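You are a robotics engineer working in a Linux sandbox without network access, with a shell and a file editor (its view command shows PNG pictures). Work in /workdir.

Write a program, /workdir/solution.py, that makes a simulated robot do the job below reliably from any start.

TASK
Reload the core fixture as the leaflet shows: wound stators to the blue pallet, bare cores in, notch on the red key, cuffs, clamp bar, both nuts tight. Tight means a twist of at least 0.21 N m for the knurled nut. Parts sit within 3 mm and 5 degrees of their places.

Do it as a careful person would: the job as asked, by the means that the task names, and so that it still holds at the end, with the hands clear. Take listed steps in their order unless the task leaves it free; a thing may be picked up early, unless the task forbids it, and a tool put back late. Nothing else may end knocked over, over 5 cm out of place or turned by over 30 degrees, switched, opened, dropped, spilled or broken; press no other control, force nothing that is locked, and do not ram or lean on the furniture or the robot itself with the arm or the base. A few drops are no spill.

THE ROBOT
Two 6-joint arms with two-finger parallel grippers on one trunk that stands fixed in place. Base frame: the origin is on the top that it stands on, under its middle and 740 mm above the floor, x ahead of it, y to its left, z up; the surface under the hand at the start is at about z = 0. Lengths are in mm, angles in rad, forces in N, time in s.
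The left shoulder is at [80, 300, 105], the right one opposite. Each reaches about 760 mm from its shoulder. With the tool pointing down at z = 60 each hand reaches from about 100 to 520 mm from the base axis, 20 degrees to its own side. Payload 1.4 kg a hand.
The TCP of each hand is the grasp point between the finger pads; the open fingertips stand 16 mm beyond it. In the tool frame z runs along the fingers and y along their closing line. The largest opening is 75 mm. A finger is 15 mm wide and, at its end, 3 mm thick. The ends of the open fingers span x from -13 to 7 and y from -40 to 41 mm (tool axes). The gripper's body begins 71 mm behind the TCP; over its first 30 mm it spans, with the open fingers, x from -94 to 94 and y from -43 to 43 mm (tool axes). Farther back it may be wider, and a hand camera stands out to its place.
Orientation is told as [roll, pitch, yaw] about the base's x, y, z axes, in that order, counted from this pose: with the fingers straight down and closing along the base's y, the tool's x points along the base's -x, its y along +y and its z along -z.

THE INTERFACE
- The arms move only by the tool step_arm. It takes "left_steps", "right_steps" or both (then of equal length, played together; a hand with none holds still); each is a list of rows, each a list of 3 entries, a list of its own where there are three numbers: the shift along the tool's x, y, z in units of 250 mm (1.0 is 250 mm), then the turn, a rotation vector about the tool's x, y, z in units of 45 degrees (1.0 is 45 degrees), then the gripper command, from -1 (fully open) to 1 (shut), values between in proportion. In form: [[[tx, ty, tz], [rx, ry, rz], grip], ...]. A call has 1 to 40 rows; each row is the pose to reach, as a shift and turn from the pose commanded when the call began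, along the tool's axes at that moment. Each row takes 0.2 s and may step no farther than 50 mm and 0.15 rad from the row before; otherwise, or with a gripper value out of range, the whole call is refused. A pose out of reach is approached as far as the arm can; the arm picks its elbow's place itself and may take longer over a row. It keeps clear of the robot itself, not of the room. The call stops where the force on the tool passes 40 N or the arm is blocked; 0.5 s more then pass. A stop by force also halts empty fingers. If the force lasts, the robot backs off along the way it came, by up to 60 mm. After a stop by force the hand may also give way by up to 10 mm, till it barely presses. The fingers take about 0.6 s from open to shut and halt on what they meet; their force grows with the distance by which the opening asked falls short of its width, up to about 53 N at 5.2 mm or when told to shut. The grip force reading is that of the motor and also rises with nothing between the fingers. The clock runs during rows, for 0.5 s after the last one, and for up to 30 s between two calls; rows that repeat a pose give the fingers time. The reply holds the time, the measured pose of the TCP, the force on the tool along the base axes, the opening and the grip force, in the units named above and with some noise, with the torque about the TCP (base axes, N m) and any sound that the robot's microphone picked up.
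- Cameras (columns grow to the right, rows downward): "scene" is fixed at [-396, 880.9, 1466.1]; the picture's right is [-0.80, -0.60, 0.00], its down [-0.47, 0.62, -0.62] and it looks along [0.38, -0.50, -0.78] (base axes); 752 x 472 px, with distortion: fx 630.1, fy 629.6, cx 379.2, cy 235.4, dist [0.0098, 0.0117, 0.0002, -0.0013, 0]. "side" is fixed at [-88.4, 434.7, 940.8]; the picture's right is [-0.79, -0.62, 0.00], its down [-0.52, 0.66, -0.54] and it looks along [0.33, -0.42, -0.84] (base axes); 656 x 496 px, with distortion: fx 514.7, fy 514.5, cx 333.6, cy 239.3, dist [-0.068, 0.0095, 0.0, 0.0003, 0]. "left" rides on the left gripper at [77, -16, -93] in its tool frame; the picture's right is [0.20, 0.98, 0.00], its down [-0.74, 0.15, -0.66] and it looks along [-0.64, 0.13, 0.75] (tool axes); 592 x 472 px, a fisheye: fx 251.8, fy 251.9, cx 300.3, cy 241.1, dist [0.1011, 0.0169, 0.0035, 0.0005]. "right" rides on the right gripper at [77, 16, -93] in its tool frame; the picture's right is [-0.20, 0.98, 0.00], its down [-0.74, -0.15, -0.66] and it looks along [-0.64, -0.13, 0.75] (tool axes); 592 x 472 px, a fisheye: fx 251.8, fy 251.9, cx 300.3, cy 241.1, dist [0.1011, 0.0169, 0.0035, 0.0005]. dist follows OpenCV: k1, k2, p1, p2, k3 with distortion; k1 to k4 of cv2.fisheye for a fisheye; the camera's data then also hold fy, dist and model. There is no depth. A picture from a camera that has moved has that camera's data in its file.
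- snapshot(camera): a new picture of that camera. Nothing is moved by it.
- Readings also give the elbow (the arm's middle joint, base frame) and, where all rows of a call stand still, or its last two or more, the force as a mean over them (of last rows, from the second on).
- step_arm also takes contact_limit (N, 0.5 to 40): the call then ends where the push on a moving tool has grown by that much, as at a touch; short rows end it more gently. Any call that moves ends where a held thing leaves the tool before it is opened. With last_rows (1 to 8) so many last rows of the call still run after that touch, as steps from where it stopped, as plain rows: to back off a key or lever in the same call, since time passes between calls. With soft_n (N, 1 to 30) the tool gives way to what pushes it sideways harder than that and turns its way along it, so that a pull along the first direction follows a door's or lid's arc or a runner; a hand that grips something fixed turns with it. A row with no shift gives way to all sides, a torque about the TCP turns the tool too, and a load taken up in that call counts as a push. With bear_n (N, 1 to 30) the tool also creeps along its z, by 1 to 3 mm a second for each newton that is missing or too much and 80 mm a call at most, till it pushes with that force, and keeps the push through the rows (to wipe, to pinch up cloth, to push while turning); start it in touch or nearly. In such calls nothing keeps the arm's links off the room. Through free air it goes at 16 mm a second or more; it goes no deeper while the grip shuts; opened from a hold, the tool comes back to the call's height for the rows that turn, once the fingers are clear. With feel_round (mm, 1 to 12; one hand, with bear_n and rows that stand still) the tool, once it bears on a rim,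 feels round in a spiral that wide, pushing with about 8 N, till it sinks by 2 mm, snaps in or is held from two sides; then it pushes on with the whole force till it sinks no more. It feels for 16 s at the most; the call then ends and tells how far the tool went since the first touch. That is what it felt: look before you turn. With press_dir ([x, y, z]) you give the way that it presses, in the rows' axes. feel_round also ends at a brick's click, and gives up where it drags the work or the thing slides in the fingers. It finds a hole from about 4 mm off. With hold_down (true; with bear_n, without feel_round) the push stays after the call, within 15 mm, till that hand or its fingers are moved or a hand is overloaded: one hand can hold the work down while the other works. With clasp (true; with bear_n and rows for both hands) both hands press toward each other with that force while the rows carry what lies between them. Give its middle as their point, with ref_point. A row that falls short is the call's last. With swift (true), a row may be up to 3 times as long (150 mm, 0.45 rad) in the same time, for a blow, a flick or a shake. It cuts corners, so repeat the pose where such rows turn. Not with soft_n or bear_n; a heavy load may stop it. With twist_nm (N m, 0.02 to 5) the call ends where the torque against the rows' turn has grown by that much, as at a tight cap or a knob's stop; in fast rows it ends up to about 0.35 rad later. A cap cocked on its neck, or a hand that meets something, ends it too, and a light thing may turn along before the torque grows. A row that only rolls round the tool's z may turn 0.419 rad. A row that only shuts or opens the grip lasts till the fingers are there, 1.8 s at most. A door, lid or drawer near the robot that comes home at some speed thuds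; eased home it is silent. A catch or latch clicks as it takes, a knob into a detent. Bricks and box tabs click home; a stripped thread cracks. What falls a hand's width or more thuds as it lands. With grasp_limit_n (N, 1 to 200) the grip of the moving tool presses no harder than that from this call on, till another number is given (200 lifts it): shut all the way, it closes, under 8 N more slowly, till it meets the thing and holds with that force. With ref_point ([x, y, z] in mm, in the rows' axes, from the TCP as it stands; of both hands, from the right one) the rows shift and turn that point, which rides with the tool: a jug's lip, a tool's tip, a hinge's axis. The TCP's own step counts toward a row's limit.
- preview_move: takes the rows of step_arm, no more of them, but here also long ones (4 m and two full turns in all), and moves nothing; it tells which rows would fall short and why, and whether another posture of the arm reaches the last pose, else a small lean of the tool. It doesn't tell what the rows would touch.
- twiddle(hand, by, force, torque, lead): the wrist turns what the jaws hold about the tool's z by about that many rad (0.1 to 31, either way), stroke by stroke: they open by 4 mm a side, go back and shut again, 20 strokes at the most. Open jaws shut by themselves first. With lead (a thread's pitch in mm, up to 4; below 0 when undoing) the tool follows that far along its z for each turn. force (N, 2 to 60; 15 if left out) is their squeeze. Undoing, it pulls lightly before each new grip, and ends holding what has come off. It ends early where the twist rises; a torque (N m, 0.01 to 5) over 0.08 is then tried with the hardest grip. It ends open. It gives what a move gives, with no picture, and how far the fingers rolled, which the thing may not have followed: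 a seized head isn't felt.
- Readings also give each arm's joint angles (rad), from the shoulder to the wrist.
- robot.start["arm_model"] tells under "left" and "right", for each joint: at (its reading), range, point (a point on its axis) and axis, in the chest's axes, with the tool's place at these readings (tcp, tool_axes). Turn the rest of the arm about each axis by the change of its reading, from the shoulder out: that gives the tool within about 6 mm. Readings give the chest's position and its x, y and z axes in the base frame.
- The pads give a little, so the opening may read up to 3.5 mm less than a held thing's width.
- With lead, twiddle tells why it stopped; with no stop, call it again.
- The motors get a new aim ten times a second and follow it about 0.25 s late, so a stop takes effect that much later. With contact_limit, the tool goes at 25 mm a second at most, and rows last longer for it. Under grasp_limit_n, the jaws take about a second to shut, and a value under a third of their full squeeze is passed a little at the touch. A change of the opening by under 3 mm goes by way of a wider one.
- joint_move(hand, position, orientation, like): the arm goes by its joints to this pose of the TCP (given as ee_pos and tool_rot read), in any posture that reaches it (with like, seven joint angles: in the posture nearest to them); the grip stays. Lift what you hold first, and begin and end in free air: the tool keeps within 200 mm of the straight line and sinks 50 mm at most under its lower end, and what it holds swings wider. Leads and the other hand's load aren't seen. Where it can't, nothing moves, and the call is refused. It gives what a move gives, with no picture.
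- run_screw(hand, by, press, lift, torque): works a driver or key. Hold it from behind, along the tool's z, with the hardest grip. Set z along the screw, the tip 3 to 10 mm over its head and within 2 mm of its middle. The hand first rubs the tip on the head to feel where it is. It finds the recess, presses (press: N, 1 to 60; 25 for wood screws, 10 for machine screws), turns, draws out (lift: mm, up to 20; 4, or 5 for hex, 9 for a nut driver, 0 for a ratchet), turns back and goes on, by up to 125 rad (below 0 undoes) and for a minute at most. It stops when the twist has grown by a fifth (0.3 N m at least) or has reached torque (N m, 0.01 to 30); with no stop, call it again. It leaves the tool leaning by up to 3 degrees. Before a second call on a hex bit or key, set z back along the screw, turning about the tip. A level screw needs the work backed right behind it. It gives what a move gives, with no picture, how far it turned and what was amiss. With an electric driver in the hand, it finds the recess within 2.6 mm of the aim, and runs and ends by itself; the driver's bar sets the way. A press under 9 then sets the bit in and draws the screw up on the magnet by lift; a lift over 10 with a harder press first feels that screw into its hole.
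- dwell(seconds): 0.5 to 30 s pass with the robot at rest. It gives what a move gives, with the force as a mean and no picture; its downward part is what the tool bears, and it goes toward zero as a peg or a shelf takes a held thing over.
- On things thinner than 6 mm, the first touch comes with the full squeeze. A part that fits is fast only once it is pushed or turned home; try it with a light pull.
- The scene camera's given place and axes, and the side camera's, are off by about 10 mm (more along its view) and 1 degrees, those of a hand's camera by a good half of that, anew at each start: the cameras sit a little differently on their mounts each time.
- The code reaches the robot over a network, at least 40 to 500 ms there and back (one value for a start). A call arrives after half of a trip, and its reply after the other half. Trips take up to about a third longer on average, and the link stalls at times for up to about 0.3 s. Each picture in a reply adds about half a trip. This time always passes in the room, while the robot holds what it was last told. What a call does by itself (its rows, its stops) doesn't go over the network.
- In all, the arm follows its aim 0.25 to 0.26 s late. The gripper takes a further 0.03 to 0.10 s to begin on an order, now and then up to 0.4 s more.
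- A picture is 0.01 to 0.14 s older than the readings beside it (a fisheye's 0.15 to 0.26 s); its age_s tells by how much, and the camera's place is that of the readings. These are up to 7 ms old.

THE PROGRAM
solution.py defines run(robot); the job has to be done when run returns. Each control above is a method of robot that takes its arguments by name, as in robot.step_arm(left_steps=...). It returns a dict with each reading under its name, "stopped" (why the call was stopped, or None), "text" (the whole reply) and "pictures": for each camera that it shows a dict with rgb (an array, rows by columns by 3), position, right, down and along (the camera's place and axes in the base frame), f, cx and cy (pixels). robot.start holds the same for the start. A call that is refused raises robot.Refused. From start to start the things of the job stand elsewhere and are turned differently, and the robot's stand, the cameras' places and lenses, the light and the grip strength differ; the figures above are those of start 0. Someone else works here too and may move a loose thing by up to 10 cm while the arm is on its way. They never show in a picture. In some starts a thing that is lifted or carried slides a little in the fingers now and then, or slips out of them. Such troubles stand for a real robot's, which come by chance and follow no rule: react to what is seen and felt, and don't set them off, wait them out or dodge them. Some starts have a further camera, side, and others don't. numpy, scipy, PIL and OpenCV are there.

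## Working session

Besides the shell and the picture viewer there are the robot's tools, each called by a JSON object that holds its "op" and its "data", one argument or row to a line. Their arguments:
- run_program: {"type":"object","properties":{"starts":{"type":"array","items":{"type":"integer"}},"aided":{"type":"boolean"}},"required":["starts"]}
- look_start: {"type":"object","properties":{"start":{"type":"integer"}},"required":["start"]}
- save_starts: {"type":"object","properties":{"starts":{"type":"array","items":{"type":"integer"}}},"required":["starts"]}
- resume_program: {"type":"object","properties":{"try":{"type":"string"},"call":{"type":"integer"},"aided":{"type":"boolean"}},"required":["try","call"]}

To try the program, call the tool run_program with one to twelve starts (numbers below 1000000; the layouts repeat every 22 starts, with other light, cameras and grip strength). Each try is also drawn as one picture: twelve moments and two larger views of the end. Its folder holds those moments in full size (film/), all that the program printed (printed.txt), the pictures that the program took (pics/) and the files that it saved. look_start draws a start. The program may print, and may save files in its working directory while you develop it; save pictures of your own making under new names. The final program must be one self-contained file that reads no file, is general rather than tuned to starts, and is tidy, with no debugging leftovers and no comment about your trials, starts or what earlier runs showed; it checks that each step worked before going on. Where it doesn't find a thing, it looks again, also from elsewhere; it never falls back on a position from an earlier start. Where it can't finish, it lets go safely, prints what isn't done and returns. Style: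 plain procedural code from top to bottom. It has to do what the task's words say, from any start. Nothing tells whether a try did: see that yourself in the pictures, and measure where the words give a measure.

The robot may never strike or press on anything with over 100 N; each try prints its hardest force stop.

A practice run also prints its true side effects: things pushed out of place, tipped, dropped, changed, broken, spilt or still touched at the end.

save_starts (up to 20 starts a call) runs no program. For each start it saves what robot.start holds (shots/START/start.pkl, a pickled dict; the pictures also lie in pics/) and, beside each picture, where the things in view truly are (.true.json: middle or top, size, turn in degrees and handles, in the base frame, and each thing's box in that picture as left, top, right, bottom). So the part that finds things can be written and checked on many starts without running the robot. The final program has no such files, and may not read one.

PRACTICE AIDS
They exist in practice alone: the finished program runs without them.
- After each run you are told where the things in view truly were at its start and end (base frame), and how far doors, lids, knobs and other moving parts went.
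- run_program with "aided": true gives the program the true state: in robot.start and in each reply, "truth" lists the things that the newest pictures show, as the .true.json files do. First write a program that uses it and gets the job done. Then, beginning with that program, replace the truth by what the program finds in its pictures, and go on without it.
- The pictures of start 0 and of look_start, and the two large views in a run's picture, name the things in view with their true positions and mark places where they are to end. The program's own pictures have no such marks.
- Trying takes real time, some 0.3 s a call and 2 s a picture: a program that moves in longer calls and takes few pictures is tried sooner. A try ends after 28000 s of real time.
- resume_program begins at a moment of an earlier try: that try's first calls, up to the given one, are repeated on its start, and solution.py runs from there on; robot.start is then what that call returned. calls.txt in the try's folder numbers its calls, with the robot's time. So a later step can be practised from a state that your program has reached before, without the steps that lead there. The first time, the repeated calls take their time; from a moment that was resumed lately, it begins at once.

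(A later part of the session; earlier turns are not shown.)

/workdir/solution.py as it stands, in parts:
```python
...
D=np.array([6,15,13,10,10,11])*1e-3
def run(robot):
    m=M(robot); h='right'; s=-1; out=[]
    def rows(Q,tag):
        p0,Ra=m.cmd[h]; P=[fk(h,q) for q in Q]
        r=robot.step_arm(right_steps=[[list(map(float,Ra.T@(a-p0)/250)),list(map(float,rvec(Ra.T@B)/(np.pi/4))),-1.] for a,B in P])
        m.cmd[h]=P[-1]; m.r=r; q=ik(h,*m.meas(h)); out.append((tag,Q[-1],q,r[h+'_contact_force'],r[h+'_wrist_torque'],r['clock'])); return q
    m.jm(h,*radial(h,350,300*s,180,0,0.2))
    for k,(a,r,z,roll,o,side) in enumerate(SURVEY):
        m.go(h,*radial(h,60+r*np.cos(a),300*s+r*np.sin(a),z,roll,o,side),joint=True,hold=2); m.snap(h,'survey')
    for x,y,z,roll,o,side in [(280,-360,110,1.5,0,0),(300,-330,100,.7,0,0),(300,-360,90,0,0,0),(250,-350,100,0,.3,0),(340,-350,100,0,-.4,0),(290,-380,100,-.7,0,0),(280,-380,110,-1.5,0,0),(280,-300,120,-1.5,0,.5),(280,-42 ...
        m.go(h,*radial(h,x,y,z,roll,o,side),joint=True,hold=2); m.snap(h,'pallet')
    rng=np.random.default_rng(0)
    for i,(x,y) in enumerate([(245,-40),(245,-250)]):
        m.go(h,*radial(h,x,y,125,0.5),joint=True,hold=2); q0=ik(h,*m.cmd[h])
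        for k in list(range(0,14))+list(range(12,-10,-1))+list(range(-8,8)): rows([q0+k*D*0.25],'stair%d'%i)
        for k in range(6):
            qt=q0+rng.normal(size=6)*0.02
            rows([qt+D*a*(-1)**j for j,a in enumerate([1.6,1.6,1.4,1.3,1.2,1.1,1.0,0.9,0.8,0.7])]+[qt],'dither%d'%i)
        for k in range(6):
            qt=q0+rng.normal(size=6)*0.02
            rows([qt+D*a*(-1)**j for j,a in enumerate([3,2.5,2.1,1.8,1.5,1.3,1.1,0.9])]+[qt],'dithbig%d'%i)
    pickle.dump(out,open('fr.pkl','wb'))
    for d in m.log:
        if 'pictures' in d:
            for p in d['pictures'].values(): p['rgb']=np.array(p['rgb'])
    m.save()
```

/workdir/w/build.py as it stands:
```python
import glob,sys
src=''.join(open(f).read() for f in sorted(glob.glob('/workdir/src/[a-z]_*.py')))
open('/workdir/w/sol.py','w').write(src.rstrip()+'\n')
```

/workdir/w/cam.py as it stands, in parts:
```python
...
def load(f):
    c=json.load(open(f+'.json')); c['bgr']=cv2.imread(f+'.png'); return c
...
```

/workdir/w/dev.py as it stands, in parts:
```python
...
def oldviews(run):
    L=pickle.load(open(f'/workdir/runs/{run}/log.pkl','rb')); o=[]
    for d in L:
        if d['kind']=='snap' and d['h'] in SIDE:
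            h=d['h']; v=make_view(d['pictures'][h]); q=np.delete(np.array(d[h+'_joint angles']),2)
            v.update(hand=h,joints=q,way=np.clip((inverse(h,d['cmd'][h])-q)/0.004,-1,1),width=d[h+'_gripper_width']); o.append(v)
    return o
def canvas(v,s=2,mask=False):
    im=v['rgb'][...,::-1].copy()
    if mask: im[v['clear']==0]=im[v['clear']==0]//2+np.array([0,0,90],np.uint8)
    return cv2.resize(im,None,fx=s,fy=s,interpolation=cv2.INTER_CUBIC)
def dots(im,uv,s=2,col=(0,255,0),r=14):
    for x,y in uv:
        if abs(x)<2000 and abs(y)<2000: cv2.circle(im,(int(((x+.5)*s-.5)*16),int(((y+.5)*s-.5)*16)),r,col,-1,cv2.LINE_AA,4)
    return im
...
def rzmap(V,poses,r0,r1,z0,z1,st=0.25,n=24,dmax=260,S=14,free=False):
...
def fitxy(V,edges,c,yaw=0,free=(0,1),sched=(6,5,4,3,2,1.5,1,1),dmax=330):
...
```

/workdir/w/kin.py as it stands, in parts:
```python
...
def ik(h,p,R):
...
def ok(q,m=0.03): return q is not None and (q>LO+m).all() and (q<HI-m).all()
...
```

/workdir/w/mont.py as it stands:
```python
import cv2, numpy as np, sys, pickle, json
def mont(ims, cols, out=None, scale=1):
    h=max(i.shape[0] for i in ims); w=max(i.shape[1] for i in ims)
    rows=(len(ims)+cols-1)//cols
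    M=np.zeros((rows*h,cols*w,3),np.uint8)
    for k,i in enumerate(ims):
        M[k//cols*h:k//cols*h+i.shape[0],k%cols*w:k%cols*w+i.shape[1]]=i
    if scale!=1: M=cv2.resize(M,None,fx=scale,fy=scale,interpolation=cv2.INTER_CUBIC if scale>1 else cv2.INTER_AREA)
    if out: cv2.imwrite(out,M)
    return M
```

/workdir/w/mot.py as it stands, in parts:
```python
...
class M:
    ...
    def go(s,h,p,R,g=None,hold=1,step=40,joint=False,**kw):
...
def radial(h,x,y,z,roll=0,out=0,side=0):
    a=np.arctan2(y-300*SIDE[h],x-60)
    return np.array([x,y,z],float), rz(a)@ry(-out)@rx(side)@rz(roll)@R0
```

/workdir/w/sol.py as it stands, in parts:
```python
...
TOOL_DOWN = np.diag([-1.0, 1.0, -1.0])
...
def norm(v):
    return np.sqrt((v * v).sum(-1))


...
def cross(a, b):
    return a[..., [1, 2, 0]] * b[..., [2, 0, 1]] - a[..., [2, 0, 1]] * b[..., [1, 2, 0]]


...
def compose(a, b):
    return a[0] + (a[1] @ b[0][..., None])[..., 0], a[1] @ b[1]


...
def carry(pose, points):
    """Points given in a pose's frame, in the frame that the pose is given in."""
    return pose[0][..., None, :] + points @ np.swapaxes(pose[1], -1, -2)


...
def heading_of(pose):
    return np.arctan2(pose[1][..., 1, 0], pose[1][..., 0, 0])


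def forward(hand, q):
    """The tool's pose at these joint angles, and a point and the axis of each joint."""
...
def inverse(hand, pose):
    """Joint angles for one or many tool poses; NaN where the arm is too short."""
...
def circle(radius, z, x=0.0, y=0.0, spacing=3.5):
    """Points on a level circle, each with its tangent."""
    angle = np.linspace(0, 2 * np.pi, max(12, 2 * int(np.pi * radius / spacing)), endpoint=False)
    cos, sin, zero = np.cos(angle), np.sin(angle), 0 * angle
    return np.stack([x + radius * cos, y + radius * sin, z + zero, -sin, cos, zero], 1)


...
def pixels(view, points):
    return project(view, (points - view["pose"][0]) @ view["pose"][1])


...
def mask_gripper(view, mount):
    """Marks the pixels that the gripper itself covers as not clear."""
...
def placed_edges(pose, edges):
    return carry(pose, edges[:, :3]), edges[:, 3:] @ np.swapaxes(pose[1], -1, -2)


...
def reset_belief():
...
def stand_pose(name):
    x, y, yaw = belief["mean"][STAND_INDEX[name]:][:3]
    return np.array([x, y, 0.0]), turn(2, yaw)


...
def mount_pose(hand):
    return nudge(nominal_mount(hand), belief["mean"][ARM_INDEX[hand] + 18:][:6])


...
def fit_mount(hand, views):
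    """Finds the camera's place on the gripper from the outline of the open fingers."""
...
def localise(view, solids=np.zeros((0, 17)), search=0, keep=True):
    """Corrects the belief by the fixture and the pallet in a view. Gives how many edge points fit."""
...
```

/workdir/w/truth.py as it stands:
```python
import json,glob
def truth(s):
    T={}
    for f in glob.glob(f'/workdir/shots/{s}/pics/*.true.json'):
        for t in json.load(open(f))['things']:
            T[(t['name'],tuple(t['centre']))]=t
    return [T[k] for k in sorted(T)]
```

{"op": "run_program", "data": {
  "starts": [0,22]
}}

```text
start 0: the program crashed; ended at 34 s after 23 calls; force stops 0; side effects: none; picture: runs/008_start0/film.png
truly, at the start (base frame, mm): small wound stator middle [166.0, -111.0, 25.0], turned 169.0 degrees; small bare core middle [286.0, 208.0, 17.0], turned -22.0 degrees; nylon cuff middle [326.0, 52.0, 9.0], turned -103.0 degrees; small wound stator middle [342.0, -258.0, 29.0], turned 70.0 degrees; small bare core middle [95.0, 128.0, 13.0], turned -107.0 degrees; nylon cuff middle [334.0, -27.0, 9.0], turned 13.0 degrees; small wound stator middle [466.0, -348.0, 25.0], turned 11.0 degrees; small bare core middle [474.0, 251.0, 13.0], turned -158.0 degrees; nylon cuff middle [345.0, -202.0, 9.0], turned 145.0 degrees; small wound stator middle [350.0, -143.0, 25.0], turned -112.0 degrees; small bare core middle [189.0, 341.0, 13.0], turned 109.0 degrees; nylon cuff middle [151.0, -11.0, 9.0], turned -58.0 degrees; clamp bar middle [431.0, -88.0, 16.0], turned -88.0 degrees; knurled nut middle [189.0, -289.0, 9.0], turned 167.0 degrees; knurled nut middle [512.0, -359.0, 9.0], turned 128.0 degrees; mandrel nut middle [390.0, 445.0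, 12.0], turned -90.0 degrees
truly, at the end (base frame, mm): small wound stator middle [166.0, -111.0, 25.0], turned 169.0 degrees; small bare core middle [286.0, 208.0, 17.0], turned -22.0 degrees; nylon cuff middle [326.0, 52.0, 9.0], turned -103.0 degrees; small wound stator middle [342.0, -258.0, 29.0], turned 70.0 degrees; small bare core middle [95.0, 128.0, 13.0], turned -107.0 degrees; nylon cuff middle [334.0, -27.0, 9.0], turned 13.0 degrees; small wound stator middle [466.0, -348.0, 25.0], turned 11.0 degrees; small bare core middle [474.0, 251.0, 13.0], turned -158.0 degrees; nylon cuff middle [345.0, -202.0, 9.0], turned 145.0 degrees; small wound stator middle [350.0, -143.0, 25.0], turned -112.0 degrees; small bare core middle [189.0, 341.0, 13.0], turned 109.0 degrees; nylon cuff middle [151.0, -11.0, 9.0], turned -58.0 degrees; clamp bar middle [431.0, -88.0, 16.0], turned -88.0 degrees; knurled nut middle [189.0, -289.0, 9.0], turned 167.0 degrees; knurled nut middle [512.0, -359.0, 9.0], turned 128.0 degrees; mandrel nut middle [390.0, 445.0, 12.0], turned -90.0 degrees
Traceback (most recent call last):
  File "solution.py", line 15, in run
    m.go(h,*radial(h,x,y,z,roll,o,side),joint=True,hold=2); m.snap(h,'pallet')
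    ~~~~^^^^^^^^^^^^^^^^^^^^^^^^^^^^^^^^^^^^^^^^^^^^^^^^^^
  File "/workdir/w/mot.py", line 23, in go
    qa,qb=ik(h,p0,Ra),ik(h,p,R); assert ok(qb,0.0),(h,p,qb)
                                        ~~^^^^^^^^
AssertionError: ('right', array([ 340., -350.,  100.]), array([-0.177,  0.591,  1.3  ,  1.651,  1.571, -0.   ]))

start 22: the program crashed; ended at 38 s after 23 calls; force stops 0; side effects: none; picture: runs/008_start22/film.png
truly, at the start (base frame, mm): small wound stator middle [166.0, -111.0, 25.0], turned 169.0 degrees; small bare core middle [286.0, 208.0, 17.0], turned -22.0 degrees; nylon cuff middle [326.0, 52.0, 9.0], turned -103.0 degrees; small wound stator middle [342.0, -258.0, 29.0], turned 70.0 degrees; small bare core middle [95.0, 128.0, 13.0], turned -107.0 degrees; nylon cuff middle [334.0, -27.0, 9.0], turned 13.0 degrees; small wound stator middle [466.0, -348.0, 25.0], turned 11.0 degrees; small bare core middle [474.0, 251.0, 13.0], turned -158.0 degrees; nylon cuff middle [345.0, -202.0, 9.0], turned 145.0 degrees; small wound stator middle [350.0, -143.0, 25.0], turned -112.0 degrees; small bare core middle [189.0, 341.0, 13.0], turned 109.0 degrees; nylon cuff middle [151.0, -11.0, 9.0], turned -58.0 degrees; clamp bar middle [431.0, -88.0, 16.0], turned -88.0 degrees; knurled nut middle [189.0, -289.0, 9.0], turned 167.0 degrees; knurled nut middle [512.0, -359.0, 9.0], turned 128.0 degrees; mandrel nut middle [390.0, 445.0, 12.0], turned -90.0 degrees
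truly, at the end (base frame, mm): small wound stator middle [166.0, -111.0, 25.0], turned 169.0 degrees; small bare core middle [286.0, 208.0, 17.0], turned -22.0 degrees; nylon cuff middle [326.0, 52.0, 9.0], turned -103.0 degrees; small wound stator middle [342.0, -258.0, 29.0], turned 70.0 degrees; small bare core middle [95.0, 128.0, 13.0], turned -107.0 degrees; nylon cuff middle [334.0, -27.0, 9.0], turned 13.0 degrees; small wound stator middle [466.0, -348.0, 25.0], turned 11.0 degrees; small bare core middle [474.0, 251.0, 13.0], turned -158.0 degrees; nylon cuff middle [345.0, -202.0, 9.0], turned 145.0 degrees; small wound stator middle [350.0, -143.0, 25.0], turned -112.0 degrees; small bare core middle [189.0, 341.0, 13.0], turned 109.0 degrees; nylon cuff middle [151.0, -11.0, 9.0], turned -58.0 degrees; clamp bar middle [431.0, -88.0, 16.0], turned -88.0 degrees; knurled nut middle [189.0, -289.0, 9.0], turned 167.0 degrees; knurled nut middle [512.0, -359.0, 9.0], turned 128.0 degrees; mandrel nut middle [390.0, 445.0, 12.0], turned -90.0 degrees
Traceback (most recent call last):
  File "solution.py", line 15, in run
    m.go(h,*radial(h,x,y,z,roll,o,side),joint=True,hold=2); m.snap(h,'pallet')
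    ~~~~^^^^^^^^^^^^^^^^^^^^^^^^^^^^^^^^^^^^^^^^^^^^^^^^^^
  File "/workdir/w/mot.py", line 23, in go
    qa,qb=ik(h,p0,Ra),ik(h,p,R); assert ok(qb,0.0),(h,p,qb)
                                        ~~^^^^^^^^
AssertionError: ('right', array([ 340., -350.,  100.]), array([-0.177,  0.591,  1.3  ,  1.651,  1.571, -0.   ]))
```

```bash
cd /workdir; sed -i 's/(340,-350,100,0,-.4,0)/(320,-350,70,0,-.2,0)/' solution.py; cd w; python3 -c "
from mot import *
for x,y,z,roll,o,side in [(280,-360,110,1.5,0,0),(300,-330,100,.7,0,0),(300,-360,90,0,0,0),(250,-350,100,0,.3,0),(320,-350,70,0,-.2,0),(290,-380,100,-.7,0,0),(280,-380,110,-1.5,0,0),(280,-300,120,-1.5,0,.5),(280,-420,130,0,0,0),(245,-40,125,.5,0,0),(245,-250,125,.5,0,0)]: print(ok(ik('right',*radial('right',x,y,z,roll,o,side)),0.06),end=' ')
"
```

```text
True True True True True True True True True True True 
```

{"op": "run_program", "data": {
  "starts": [0,22]
}}

```text
start 0: the program crashed; ended at 106 s after 90 calls; force stops 0; side effects: none; picture: runs/009_start0/film.png
truly, at the start (base frame, mm): small wound stator middle [166.0, -111.0, 25.0], turned 169.0 degrees; small bare core middle [286.0, 208.0, 17.0], turned -22.0 degrees; nylon cuff middle [326.0, 52.0, 9.0], turned -103.0 degrees; small wound stator middle [342.0, -258.0, 29.0], turned 70.0 degrees; small bare core middle [95.0, 128.0, 13.0], turned -107.0 degrees; nylon cuff middle [334.0, -27.0, 9.0], turned 13.0 degrees; small wound stator middle [466.0, -348.0, 25.0], turned 11.0 degrees; small bare core middle [474.0, 251.0, 13.0], turned -158.0 degrees; nylon cuff middle [345.0, -202.0, 9.0], turned 145.0 degrees; small wound stator middle [350.0, -143.0, 25.0], turned -112.0 degrees; small bare core middle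 [189.0, 341.0, 13.0], turned 109.0 degrees; nylon cuff middle [151.0, -11.0, 9.0], turned -58.0 degrees; clamp bar middle [431.0, -88.0, 16.0], turned -88.0 degrees; knurled nut middle [189.0, -289.0, 9.0], turned 167.0 degrees; knurled nut middle [512.0, -359.0, 9.0], turned 128.0 degrees; mandrel nut middle [390.0, 445.0, 12.0], turned -90.0 degrees
truly, at the end (base frame, mm): small wound stator middle [166.0, -111.0, 25.0], turned 169.0 degrees; small bare core middle [286.0, 208.0, 17.0], turned -22.0 degrees; nylon cuff middle [326.0, 52.0, 9.0], turned -103.0 degrees; small wound stator middle [342.0, -258.0, 29.0], turned 70.0 degrees; small bare core middle [95.0, 128.0, 13.0], turned -107.0 degrees; nylon cuff middle [334.0, -27.0, 9.0], turned 13.0 degrees; small wound stator middle [466.0, -348.0, 25.0], turned 11.0 degrees; small bare core middle [474.0, 251.0, 13.0], turned -158.0 degrees; nylon cuff middle [345.0, -202.0, 9.0], turned 145.0 degrees; small wound stator middle [350.0, -143.0, 25.0], turned -112.0 degrees; small bare core middle [189.0, 341.0, 13.0], turned 109.0 degrees; nylon cuff middle [151.0, -11.0, 9.0], turned -58.0 degrees; clamp bar middle [431.0, -88.0, 16.0], turned -88.0 degrees; knurled nut middle [189.0, -289.0, 9.0], turned 167.0 degrees; knurled nut middle [512.0, -359.0, 9.0], turned 128.0 degrees; mandrel nut middle [390.0, 445.0, 12.0], turned -90.0 degrees
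Traceback (most recent call last):
  File "solution.py", line 22, in run
    rows([qt+D*a*(-1)**j for j,a in enumerate([1.6,1.6,1.4,1.3,1.2,1.1,1.0,0.9,0.8,0.7])]+[qt],'dither%d'%i)
    ~~~~^^^^^^^^^^^^^^^^^^^^^^^^^^^^^^^^^^^^^^^^^^^^^^^^^^^^^^^^^^^^^^^^^^^^^^^^^^^^^^^^^^^^^^^^^^^^^^^^^^^^
  File "solution.py", line 9, in rows
    r=robot.step_arm(right_steps=[[list(map(float,Ra.T@(a-p0)/250)),list(map(float,rvec(Ra.T@B)/(np.pi/4))),-1.] for a,B in P])
Refused: row 1 steps farther than a row can; nothing moved

start 22: the program crashed; ended at 119 s after 90 calls; force stops 0; side effects: none; picture: runs/009_start22/film.png
truly, at the start (base frame, mm): small wound stator middle [166.0, -111.0, 25.0], turned 169.0 degrees; small bare core middle [286.0, 208.0, 17.0], turned -22.0 degrees; nylon cuff middle [326.0, 52.0, 9.0], turned -103.0 degrees; small wound stator middle [342.0, -258.0, 29.0], turned 70.0 degrees; small bare core middle [95.0, 128.0, 13.0], turned -107.0 degrees; nylon cuff middle [334.0, -27.0, 9.0], turned 13.0 degrees; small wound stator middle [466.0, -348.0, 25.0], turned 11.0 degrees; small bare core middle [474.0, 251.0, 13.0], turned -158.0 degrees; nylon cuff middle [345.0, -202.0, 9.0], turned 145.0 degrees; small wound stator middle [350.0, -143.0, 25.0], turned -112.0 degrees; small bare core middle [189.0, 341.0, 13.0], turned 109.0 degrees; nylon cuff middle [151.0, -11.0, 9.0], turned -58.0 degrees; clamp bar middle [431.0, -88.0, 16.0], turned -88.0 degrees; knurled nut middle [189.0, -289.0, 9.0], turned 167.0 degrees; knurled nut middle [512.0, -359.0, 9.0], turned 128.0 degrees; mandrel nut middle [390.0, 445.0, 12.0], turned -90.0 degrees
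truly, at the end (base frame, mm): small wound stator middle [166.0, -111.0, 25.0], turned 169.0 degrees; small bare core middle [286.0, 208.0, 17.0], turned -22.0 degrees; nylon cuff middle [326.0, 52.0, 9.0], turned -103.0 degrees; small wound stator middle [342.0, -258.0, 29.0], turned 70.0 degrees; small bare core middle [95.0, 128.0, 13.0], turned -107.0 degrees; nylon cuff middle [334.0, -27.0, 9.0], turned 13.0 degrees; small wound stator middle [466.0, -348.0, 25.0], turned 11.0 degrees; small bare core middle [474.0, 251.0, 13.0], turned -158.0 degrees; nylon cuff middle [345.0, -202.0, 9.0], turned 145.0 degrees; small wound stator middle [350.0, -143.0, 25.0], turned -112.0 degrees; small bare core middle [189.0, 341.0, 13.0], turned 109.0 degrees; nylon cuff middle [151.0, -11.0, 9.0], turned -58.0 degrees; clamp bar middle [431.0, -88.0, 16.0], turned -88.0 degrees; knurled nut middle [189.0, -289.0, 9.0], turned 167.0 degrees; knurled nut middle [512.0, -359.0, 9.0], turned 128.0 degrees; mandrel nut middle [390.0, 445.0, 12.0], turned -90.0 degrees
Traceback (most recent call last):
  File "solution.py", line 22, in run
    rows([qt+D*a*(-1)**j for j,a in enumerate([1.6,1.6,1.4,1.3,1.2,1.1,1.0,0.9,0.8,0.7])]+[qt],'dither%d'%i)
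    ~~~~^^^^^^^^^^^^^^^^^^^^^^^^^^^^^^^^^^^^^^^^^^^^^^^^^^^^^^^^^^^^^^^^^^^^^^^^^^^^^^^^^^^^^^^^^^^^^^^^^^^^
  File "solution.py", line 9, in rows
    r=robot.step_arm(right_steps=[[list(map(float,Ra.T@(a-p0)/250)),list(map(float,rvec(Ra.T@B)/(np.pi/4))),-1.] for a,B in P])
Refused: row 1 steps farther than a row can; nothing moved
```

```bash
cd /workdir; python3 - <<'EOF'
s=open('solution.py').read()
s=s.replace("qt=q0+rng.normal(size=6)*0.02\n","qt=q0+rng.normal(size=6)*0.015; m.go(h,*fk(h,qt))\n").replace("[3,2.5,2.1,1.8,1.5,1.3,1.1,0.9]","[2.2,2.1,1.9,1.7,1.5,1.3,1.1,0.9]")
s=s.replace("def run(robot):\n    m=M(robot); h='right'; s=-1; out=[]","def work(robot,m,out):\n    h='right'; s=-1")
s=s.replace("    pickle.dump(out","def run(robot):\n    m=M(robot); out=[]\n    try: work(robot,m,out)\n    except Exception as e: print(repr(e))\n    pickle.dump(out")
open('solution.py','w').write(s)
EOF
```

```text
(no output)
```

{"op": "run_program", "data": {
  "starts": [0,22]
}}

```text
start 0: the program ran to its end; ended at 122 s after 100 calls; force stops 0; side effects: none; picture: runs/010_start0/film.png
truly, at the start (base frame, mm): small wound stator middle [166.0, -111.0, 25.0], turned 169.0 degrees; small bare core middle [286.0, 208.0, 17.0], turned -22.0 degrees; nylon cuff middle [326.0, 52.0, 9.0], turned -103.0 degrees; small wound stator middle [342.0, -258.0, 29.0], turned 70.0 degrees; small bare core middle [95.0, 128.0, 13.0], turned -107.0 degrees; nylon cuff middle [334.0, -27.0, 9.0], turned 13.0 degrees; small wound stator middle [466.0, -348.0, 25.0], turned 11.0 degrees; small bare core middle [474.0, 251.0, 13.0], turned -158.0 degrees; nylon cuff middle [345.0, -202.0, 9.0], turned 145.0 degrees; small wound stator middle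 [350.0, -143.0, 25.0], turned -112.0 degrees; small bare core middle [189.0, 341.0, 13.0], turned 109.0 degrees; nylon cuff middle [151.0, -11.0, 9.0], turned -58.0 degrees; clamp bar middle [431.0, -88.0, 16.0], turned -88.0 degrees; knurled nut middle [189.0, -289.0, 9.0], turned 167.0 degrees; knurled nut middle [512.0, -359.0, 9.0], turned 128.0 degrees; mandrel nut middle [390.0, 445.0, 12.0], turned -90.0 degrees
truly, at the end (base frame, mm): small wound stator middle [166.0, -111.0, 25.0], turned 169.0 degrees; small bare core middle [286.0, 208.0, 17.0], turned -22.0 degrees; nylon cuff middle [326.0, 52.0, 9.0], turned -103.0 degrees; small wound stator middle [342.0, -258.0, 29.0], turned 70.0 degrees; small bare core middle [95.0, 128.0, 13.0], turned -107.0 degrees; nylon cuff middle [334.0, -27.0, 9.0], turned 13.0 degrees; small wound stator middle [466.0, -348.0, 25.0], turned 11.0 degrees; small bare core middle [474.0, 251.0, 13.0], turned -158.0 degrees; nylon cuff middle [345.0, -202.0, 9.0], turned 145.0 degrees; small wound stator middle [350.0, -143.0, 25.0], turned -112.0 degrees; small bare core middle [189.0, 341.0, 13.0], turned 109.0 degrees; nylon cuff middle [151.0, -11.0, 9.0], turned -58.0 degrees; clamp bar middle [431.0, -88.0, 16.0], turned -88.0 degrees; knurled nut middle [189.0, -289.0, 9.0], turned 167.0 degrees; knurled nut middle [512.0, -359.0, 9.0], turned 128.0 degrees; mandrel nut middle [390.0, 445.0, 12.0], turned -90.0 degrees
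Refused('row 2 steps farther than a row can; nothing moved')

start 22: the program ran to its end; ended at 136 s after 100 calls; force stops 0; side effects: none; picture: runs/010_start22/film.png
truly, at the start (base frame, mm): small wound stator middle [166.0, -111.0, 25.0], turned 169.0 degrees; small bare core middle [286.0, 208.0, 17.0], turned -22.0 degrees; nylon cuff middle [326.0, 52.0, 9.0], turned -103.0 degrees; small wound stator middle [342.0, -258.0, 29.0], turned 70.0 degrees; small bare core middle [95.0, 128.0, 13.0], turned -107.0 degrees; nylon cuff middle [334.0, -27.0, 9.0], turned 13.0 degrees; small wound stator middle [466.0, -348.0, 25.0], turned 11.0 degrees; small bare core middle [474.0, 251.0, 13.0], turned -158.0 degrees; nylon cuff middle [345.0, -202.0, 9.0], turned 145.0 degrees; small wound stator middle [350.0, -143.0, 25.0], turned -112.0 degrees; small bare core middle [189.0, 341.0, 13.0], turned 109.0 degrees; nylon cuff middle [151.0, -11.0, 9.0], turned -58.0 degrees; clamp bar middle [431.0, -88.0, 16.0], turned -88.0 degrees; knurled nut middle [189.0, -289.0, 9.0], turned 167.0 degrees; knurled nut middle [512.0, -359.0, 9.0], turned 128.0 degrees; mandrel nut middle [390.0, 445.0, 12.0], turned -90.0 degrees
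truly, at the end (base frame, mm): small wound stator middle [166.0, -111.0, 25.0], turned 169.0 degrees; small bare core middle [286.0, 208.0, 17.0], turned -22.0 degrees; nylon cuff middle [326.0, 52.0, 9.0], turned -103.0 degrees; small wound stator middle [342.0, -258.0, 29.0], turned 70.0 degrees; small bare core middle [95.0, 128.0, 13.0], turned -107.0 degrees; nylon cuff middle [334.0, -27.0, 9.0], turned 13.0 degrees; small wound stator middle [466.0, -348.0, 25.0], turned 11.0 degrees; small bare core middle [474.0, 251.0, 13.0], turned -158.0 degrees; nylon cuff middle [345.0, -202.0, 9.0], turned 145.0 degrees; small wound stator middle [350.0, -143.0, 25.0], turned -112.0 degrees; small bare core middle [189.0, 341.0, 13.0], turned 109.0 degrees; nylon cuff middle [151.0, -11.0, 9.0], turned -58.0 degrees; clamp bar middle [431.0, -88.0, 16.0], turned -88.0 degrees; knurled nut middle [189.0, -289.0, 9.0], turned 167.0 degrees; knurled nut middle [512.0, -359.0, 9.0], turned 128.0 degrees; mandrel nut middle [390.0, 445.0, 12.0], turned -90.0 degrees
Refused('row 2 steps farther than a row can; nothing moved')
```

```bash
cd /workdir/w; python3 - <<'EOF'
import pickle,numpy as np
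np.set_printoptions(precision=1,suppress=True,linewidth=170)
for r in ('010_start0','010_start22'):
    o=pickle.load(open(f'../runs/{r}/fr.pkl','rb'))
    for tag in ('stair0','stair1'):
        L=[x for x in o if x[0]==tag]
        if not L: continue
        q0=L[0][1]; print(r,tag)
        for k,x in enumerate(L):
            if (r=='010_start0' and tag=='stair0' and k<36) or k in (12,13,34,35,50,51): print(k,(x[1]-q0)*1e3,(x[2]-q0)*1e3,(x[1]-x[2])*1e3,np.array(x[3]),x[4])
    for tag in ('dither0','dithbig0','dither1','dithbig1'):
        E=np.array([(x[2]-x[1])*1e3 for x in o if x[0]==tag])
        if len(E): print(tag,E.mean(0),E.std(0))
EOF
```

```text
010_start0 stair0
0 [0. 0. 0. 0. 0. 0.] [ -1.  -20.8  19.8  -9.6 -10.4   6.4] [  1.   20.8 -19.8   9.6  10.4  -6.4] [-3.  -3.7 -1.5] [0.04, -0.01, -0.03]
1 [1.5 3.7 3.2 2.5 2.5 2.7] [  0.6 -20.8  20.3 -10.5  -7.3   6. ] [  0.9  24.5 -17.1  13.    9.8  -3.2] [-0.8 -1.7 -0.4] [0.02, 0.03, -0.02]
2 [3.  7.5 6.5 5.  5.  5.5] [  2.8 -16.   19.9  -8.1  -5.2   6.2] [  0.2  23.5 -13.4  13.1  10.2  -0.7] [-1.4 -2.3 -1.1] [0.03, 0.03, 0.03]
3 [ 4.5 11.2  9.7  7.5  7.5  8.2] [ 1.6 -6.2 18.7 -2.4 -5.2  6.9] [ 2.9 17.5 -9.   9.9 12.7  1.3] [-1.7 -2.  -1.9] [0.01, -0.02, -0.04]
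4 [ 6. 15. 13. 10. 10. 11.] [ 4.6 -4.2 19.3 -1.1  3.1  9. ] [ 1.4 19.2 -6.3 11.1  6.9  2. ] [-0.5 -1.6 -0.6] [0.08, 0.03, 0.01]
5 [ 7.5 18.7 16.3 12.5 12.5 13.7] [ 4.9 -1.1 19.3  0.8  4.4  6.4] [ 2.6 19.9 -3.  11.7  8.1  7.4] [-2.  -0.5 -0.2] [0.03, 0.04, 0.01]
6 [ 9.  22.5 19.5 15.  15.  16.5] [ 4.6 -0.2 18.5  2.5  5.2  8.1] [ 4.4 22.7  1.  12.5  9.8  8.4] [ 0.5 -1.1  1.1] [0.06, 0.01, 0.02]
7 [10.5 26.2 22.8 17.5 17.5 19.2] [ 5.5  9.3 18.   7.6 12.7 11.2] [ 5.  17.   4.7  9.9  4.8  8.1] [-0.5 -0.5  0.5] [0.06, 0.03, 0.0]
8 [12. 30. 26. 20. 20. 22.] [ 4.9  9.5 19.9  7.2 11.3 10.6] [ 7.1 20.5  6.1 12.8  8.7 11.4] [-0.4 -0.8  0.8] [0.04, -0.01, 0.04]
9 [13.5 33.8 29.2 22.5 22.5 24.7] [ 6.  15.6 20.  12.  13.9 15.8] [ 7.5 18.2  9.3 10.5  8.6  8.9] [ 0.5 -1.1  0.7] [0.08, 0.02, 0.05]
10 [15.  37.5 32.5 25.  25.  27.5] [ 8.3 23.5 20.8 17.3 16.9 16.5] [ 6.7 14.  11.7  7.7  8.1 11. ] [ 0.4 -0.8  0.3] [0.06, 0.0, 0.09]
11 [16.5 41.3 35.7 27.5 27.5 30.2] [ 9.4 24.2 22.5 19.4 18.7 20.7] [ 7.1 17.  13.3  8.1  8.8  9.5] [ 0.1 -0.8  1.2] [0.04, 0.03, 0.06]
12 [18. 45. 39. 30. 30. 33.] [11.8 24.3 34.  18.6 19.2 19.5] [ 6.2 20.7  5.  11.4 10.8 13.5] [-0.1  0.5  1. ] [0.02, 0.04, 0.01]
13 [19.5 48.8 42.2 32.5 32.5 35.8] [12.1 31.  32.8 23.1 18.7 26. ] [ 7.4 17.8  9.5  9.4 13.8  9.7] [-0.1 -0.6  1.3] [0.01, 0.04, 0.04]
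14 [18. 45. 39. 30. 30. 33.] [11.9 32.7 34.7 24.2 23.1 24.1] [ 6.1 12.3  4.3  5.8  6.9  8.9] [ 0.8 -1.2  0.3] [0.02, 0.04, -0.01]
15 [16.5 41.3 35.7 27.5 27.5 30.2] [12.2 33.4 33.7 24.4 23.1 24.4] [4.3 7.9 2.  3.1 4.4 5.9] [0.5 0.  0.7] [-0.03, 0.04, 0.02]
16 [15.  37.5 32.5 25.  25.  27.5] [11.3 33.6 33.  24.9 23.  25.4] [ 3.7  3.9 -0.5  0.1  2.   2.1] [0.7 0.1 0.2] [-0.02, 0.0, 0.02]
17 [13.5 33.8 29.2 22.5 22.5 24.7] [11.5 33.4 33.3 24.9 23.  25.7] [ 2.   0.3 -4.  -2.4 -0.5 -0.9] [-0.9 -1.8 -1.2] [0.01, 0.01, 0.03]
18 [12. 30. 26. 20. 20. 22.] [10.9 31.9 34.5 23.3 22.2 25. ] [ 1.1 -1.9 -8.5 -3.3 -2.2 -3. ] [ 0.  -2.3 -1. ] [-0.02, 0.01, 0.0]
19 [10.5 26.2 22.8 17.5 17.5 19.2] [10.1 31.4 33.4 23.  21.5 24.2] [  0.4  -5.2 -10.6  -5.5  -4.   -4.9] [-1.2 -2.7 -1.6] [0.0, 0.02, -0.01]
20 [ 9.  22.5 19.5 15.  15.  16.5] [ 8.5 29.8 35.1 21.1 20.8 22.5] [  0.5  -7.3 -15.6  -6.1  -5.8  -6. ] [-0.5 -0.4 -1. ] [-0.06, 0.03, -0.05]
21 [ 7.5 18.7 16.3 12.5 12.5 13.7] [ 8.2 31.2 28.4 18.3 19.4 21.9] [ -0.7 -12.4 -12.1  -5.8  -6.9  -8.1] [-0.8  1.1 -1.7] [-0.04, 0.0, -0.05]
22 [ 6. 15. 13. 10. 10. 11.] [ 6.4 30.  28.6 14.6 15.4 17.9] [ -0.4 -15.  -15.6  -4.6  -5.4  -6.9] [ 1.2  1.5 -1.8] [-0.06, 0.0, -0.03]
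23 [ 4.5 11.2  9.7  7.5  7.5  8.2] [ 6.  29.6 15.9 15.4 13.4 15.2] [ -1.5 -18.4  -6.2  -7.9  -5.9  -7. ] [ 0.   0.4 -0.9] [-0.07, 0.0, 0.0]
24 [3.  7.5 6.5 5.  5.  5.5] [ 6.8 28.7 16.2 13.7 13.5 14.9] [ -3.8 -21.2  -9.7  -8.7  -8.5  -9.4] [ 0.2  0.3 -1.2] [-0.03, -0.02, -0.04]
25 [1.5 3.7 3.2 2.5 2.5 2.7] [ 5.7 29.5 12.1 14.3 12.4 11.8] [ -4.2 -25.8  -8.9 -11.8  -9.9  -9. ] [ 0.1  0.9 -1.4] [-0.05, 0.0, -0.03]
26 [0. 0. 0. 0. 0. 0.] [ 5.3 29.1  8.4 13.4 11.4  8.2] [ -5.3 -29.1  -8.4 -13.4 -11.4  -8.2] [ 1.  -0.1 -1.6] [-0.06, -0.01, -0.03]
27 [-1.5 -3.7 -3.2 -2.5 -2.5 -2.7] [ 3.8 23.1  9.5  7.8  3.3  7.5] [ -5.3 -26.8 -12.7 -10.3  -5.8 -10.2] [ 0.3 -0.5 -1.9] [-0.06, -0.04, -0.05]
28 [-3.  -7.5 -6.5 -5.  -5.  -5.5] [ 3.  13.6  7.6  4.4  2.   3.5] [ -6.  -21.1 -14.1  -9.4  -7.   -9. ] [-0.3  0.9 -1.9] [-0.04, 0.01, -0.05]
29 [ -4.5 -11.2  -9.7  -7.5  -7.5  -8.2] [ 1.7 13.4  5.7  2.9  2.5  4.1] [ -6.2 -24.6 -15.4 -10.4 -10.  -12.4] [-1.3  1.2 -1.9] [-0.06, -0.02, -0.01]
30 [ -6. -15. -13. -10. -10. -11.] [-0.2  6.7  4.9 -5.  -2.4 -3.9] [ -5.8 -21.7 -17.9  -5.   -7.6  -7.1] [-0.6  0.8 -2.1] [-0.07, -0.02, -0.04]
31 [ -7.5 -18.7 -16.3 -12.5 -12.5 -13.7] [-0.1  5.9  3.5 -5.5 -3.7 -3.7] [ -7.4 -24.6 -19.8  -7.   -8.8 -10. ] [ 0.4  0.5 -1.5] [-0.04, 0.0, -0.02]
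32 [ -9.  -22.5 -19.5 -15.  -15.  -16.5] [-3.6  0.9 -3.  -7.  -4.3 -7.2] [ -5.4 -23.4 -16.5  -8.  -10.7  -9.3] [-0.6  0.6 -2.2] [-0.01, -0.01, -0.05]
33 [-10.5 -26.2 -22.8 -17.5 -17.5 -19.2] [ -3.8   0.3 -16.2  -7.4  -6.9 -10.3] [ -6.7 -26.6  -6.5 -10.1 -10.6  -9. ] [-0.3  1.3 -1.3] [-0.07, -0.05, -0.01]
34 [-12. -30. -26. -20. -20. -22.] [ -4.6  -9.  -14.8 -12.5  -9.9 -10.9] [ -7.4 -21.  -11.2  -7.5 -10.1 -11.1] [ 0.2  2.  -1.4] [-0.05, 0.0, -0.01]
35 [-13.5 -33.8 -29.2 -22.5 -22.5 -24.7] [ -4.6 -10.6 -16.2 -13.1 -14.  -14.8] [ -8.9 -23.2 -13.1  -9.4  -8.5  -9.9] [-0.5  0.3 -2.5] [-0.07, 0.0, -0.05]
50 [ 9.  22.5 19.5 15.  15.  16.5] [ 4.8  1.5 15.8  1.8  8.8  6.2] [ 4.2 21.   3.7 13.2  6.2 10.3] [-0.2  0.5  1.8] [-0.01, 0.04, 0.05]
51 [10.5 26.2 22.8 17.5 17.5 19.2] [ 5.7 10.7 16.7  9.2 11.4  9.4] [ 4.8 15.6  6.1  8.3  6.1  9.8] [ 0.4 -0.9  0.6] [0.02, 0.0, 0.02]
dither0 [-1.6  5.9  3.7  0.8  1.8  0.5] [2.5 7.2 3.4 2.3 2.6 2.2]
010_start22 stair0
12 [18. 45. 39. 30. 30. 33.] [10.7 29.9 28.6 24.  21.3 24.5] [ 7.3 15.1 10.4  6.   8.7  8.5] [-0.8 -0.2  0.2] [0.01, -0.01, 0.02]
13 [19.5 48.8 42.2 32.5 32.5 35.8] [12.2 35.2 31.2 24.8 23.9 26.3] [ 7.3 13.6 11.   7.7  8.6  9.4] [ 0.3 -1.3  0.8] [0.05, 0.02, 0.05]
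34 [-12. -30. -26. -20. -20. -22.] [ -5.3  -2.3 -14.8 -12.   -8.6 -11.7] [ -6.7 -27.7 -11.2  -8.  -11.4 -10.3] [-0.2  1.3 -2. ] [0.0, -0.04, -0.03]
35 [-13.5 -33.8 -29.2 -22.5 -22.5 -24.7] [ -9.8  -7.8 -16.8 -14.4 -16.  -20. ] [ -3.7 -26.  -12.5  -8.1  -6.5  -4.7] [ 0.8  1.  -1.8] [-0.02, 0.04, -0.02]
50 [ 9.  22.5 19.5 15.  15.  16.5] [0.8 7.1 5.4 8.2 5.3 4.3] [ 8.2 15.4 14.1  6.8  9.7 12.2] [ 0.9 -0.5  0.7] [0.09, 0.02, 0.08]
51 [10.5 26.2 22.8 17.5 17.5 19.2] [ 3.4  6.1 15.1  7.3  7.5 13. ] [ 7.1 20.1  7.7 10.2 10.   6.3] [ 1.  -0.3  1.3] [0.04, 0.0, 0.06]
dither0 [-1.9  4.7  0.6  1.7  2.1 -0.5] [2.3 6.5 3.  1.3 2.3 3.6]
```

```bash
cd /workdir/w; cat > t5.py <<'EOF'
from dev import *
import glob
X=[];T=[];Q=[];W=[]
for f in sorted(glob.glob('../runs/00[57]_*/log.pkl')):
    L=pickle.load(open(f,'rb')); prev={}
    for d in L:
        if d['kind'] not in('go','jm'): continue
        h=d['h']; R=Rotation.from_euler('xyz',d[h+'_tool_rot']).as_matrix()@TOOL_DOWN; q=inverse(h,(np.array(d[h+'_ee_pos']),R)); qc=inverse(h,d['cmd'][h])
        (p,R),O,A=forward(h,q); tau=cross(A,p-O)@np.array(d[h+'_contact_force'])/1000+A@np.array(d[h+'_wrist_torque'])
        if h in prev and d['kind']=='go': X.append(qc-q); T.append(tau); Q.append(np.r_[q,norm(O[4,:2]-O[0,:2]),norm(O[3,:2]-O[2,:2])]); W.append(qc-prev[h])
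        prev[h]=qc
X,T,Q,W=map(np.array,(X,T,Q,W)); k=(abs(X)<0.06).all(1); X,T,Q,W=X[k],T[k],Q[k],W[k]; print(len(X))
for j in range(6):
    s=(X[:,j]@T[:,j])/(X[:,j]@X[:,j]); m=abs(W[:,j])>0.08; sg=np.sign(W[m,j])
    A=np.stack([sg,sg*(Q[m,6]-300)/100,1+0*sg,(Q[m,6]-300)/100],1); c=np.linalg.lstsq(A,X[m,j]*1e3,rcond=None)[0]
    print(j+1,'K',round(s,1),'res',np.std(T[:,j]-s*X[:,j]).round(2),'lag',c,'sd',np.std(X[m,j]*1e3-A@c).round(1),m.sum())
ims=[]
for run in ('010_start0','010_start22'):
    V=oldviews(run); reset_belief(); h='right'; fit_mount(h,V)
    for v in V: mask_gripper(v,mount_pose(h))
    localise(V[3],search=12000)
    for v in V[:7]: localise(v,search=1000)
    for v in V: localise(v)
    F=stand_pose('fixture'); print(F[0],heading_of(F))
    c=carry(F,np.array([[281-245,-354+80,0]]))[0]
    E=lambda p:np.vstack([circle(r,z,i*p,j*p) for i in(-1,1) for j in(-1,1) for r,z in((32,30),)])
    best=max(((fitxy(V,E(p),c+[dx,0,0],heading_of(F),free=(0,1,5)),p) for p in (37,38,39,40,41) for dx in(-3,0,3)),key=lambda a:a[0][1]); print(best[0][0][0],heading_of(best[0][0]),best[0][1],best[1])
    pose=best[0][0]; p=best[1]
    ims.append(rzmap(V,[compose(pose,(np.array([i*p,j*p,0]),np.eye(3))) for i in(-1,1) for j in(-1,1)],22,38,0,36,S=20,n=12,dmax=230))
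    if run=='010_start0': mont([dots(canvas(V[k],2),pixels(V[k],placed_edges(pose,E(p))[0]))[:600,150:1100] for k in (7,9,11,13)],2,'b.png')
mont(ims,2,'a.png')
EOF
python3 t5.py
```

```text
285
1 K -14.4 res 0.37 lag [ 3.33 -1.92 -0.07 -0.4 ] sd 3.7 267
2 K 20.0 res 0.23 lag [14.71  4.21 -0.84 -1.14] sd 4.2 242
3 K -67.6 res 0.51 lag [14.18 -2.37 -3.72  0.25] sd 6.1 242
4 K 32.8 res 0.66 lag [ 9.71 -2.76 -0.86  1.78] sd 3.4 82
5 K 0.7 res 0.16 lag [11.77 -2.19  0.44  1.01] sd 2.9 108
6 K -4.7 res 0.14 lag [11.49 -0.54 -0.07 -1.55] sd 4.2 209
[235.5  -75.53   0.  ] 0.019750525879477787
[ 275.26 -349.82    0.  ] 0.01621269953270714 0.47249465479919045 39
[239.77 -77.49   0.  ] 0.0041432628293185956
[ 274.72 -352.61    0.  ] 0.0034112798715959574 0.4623945284155152 38
```

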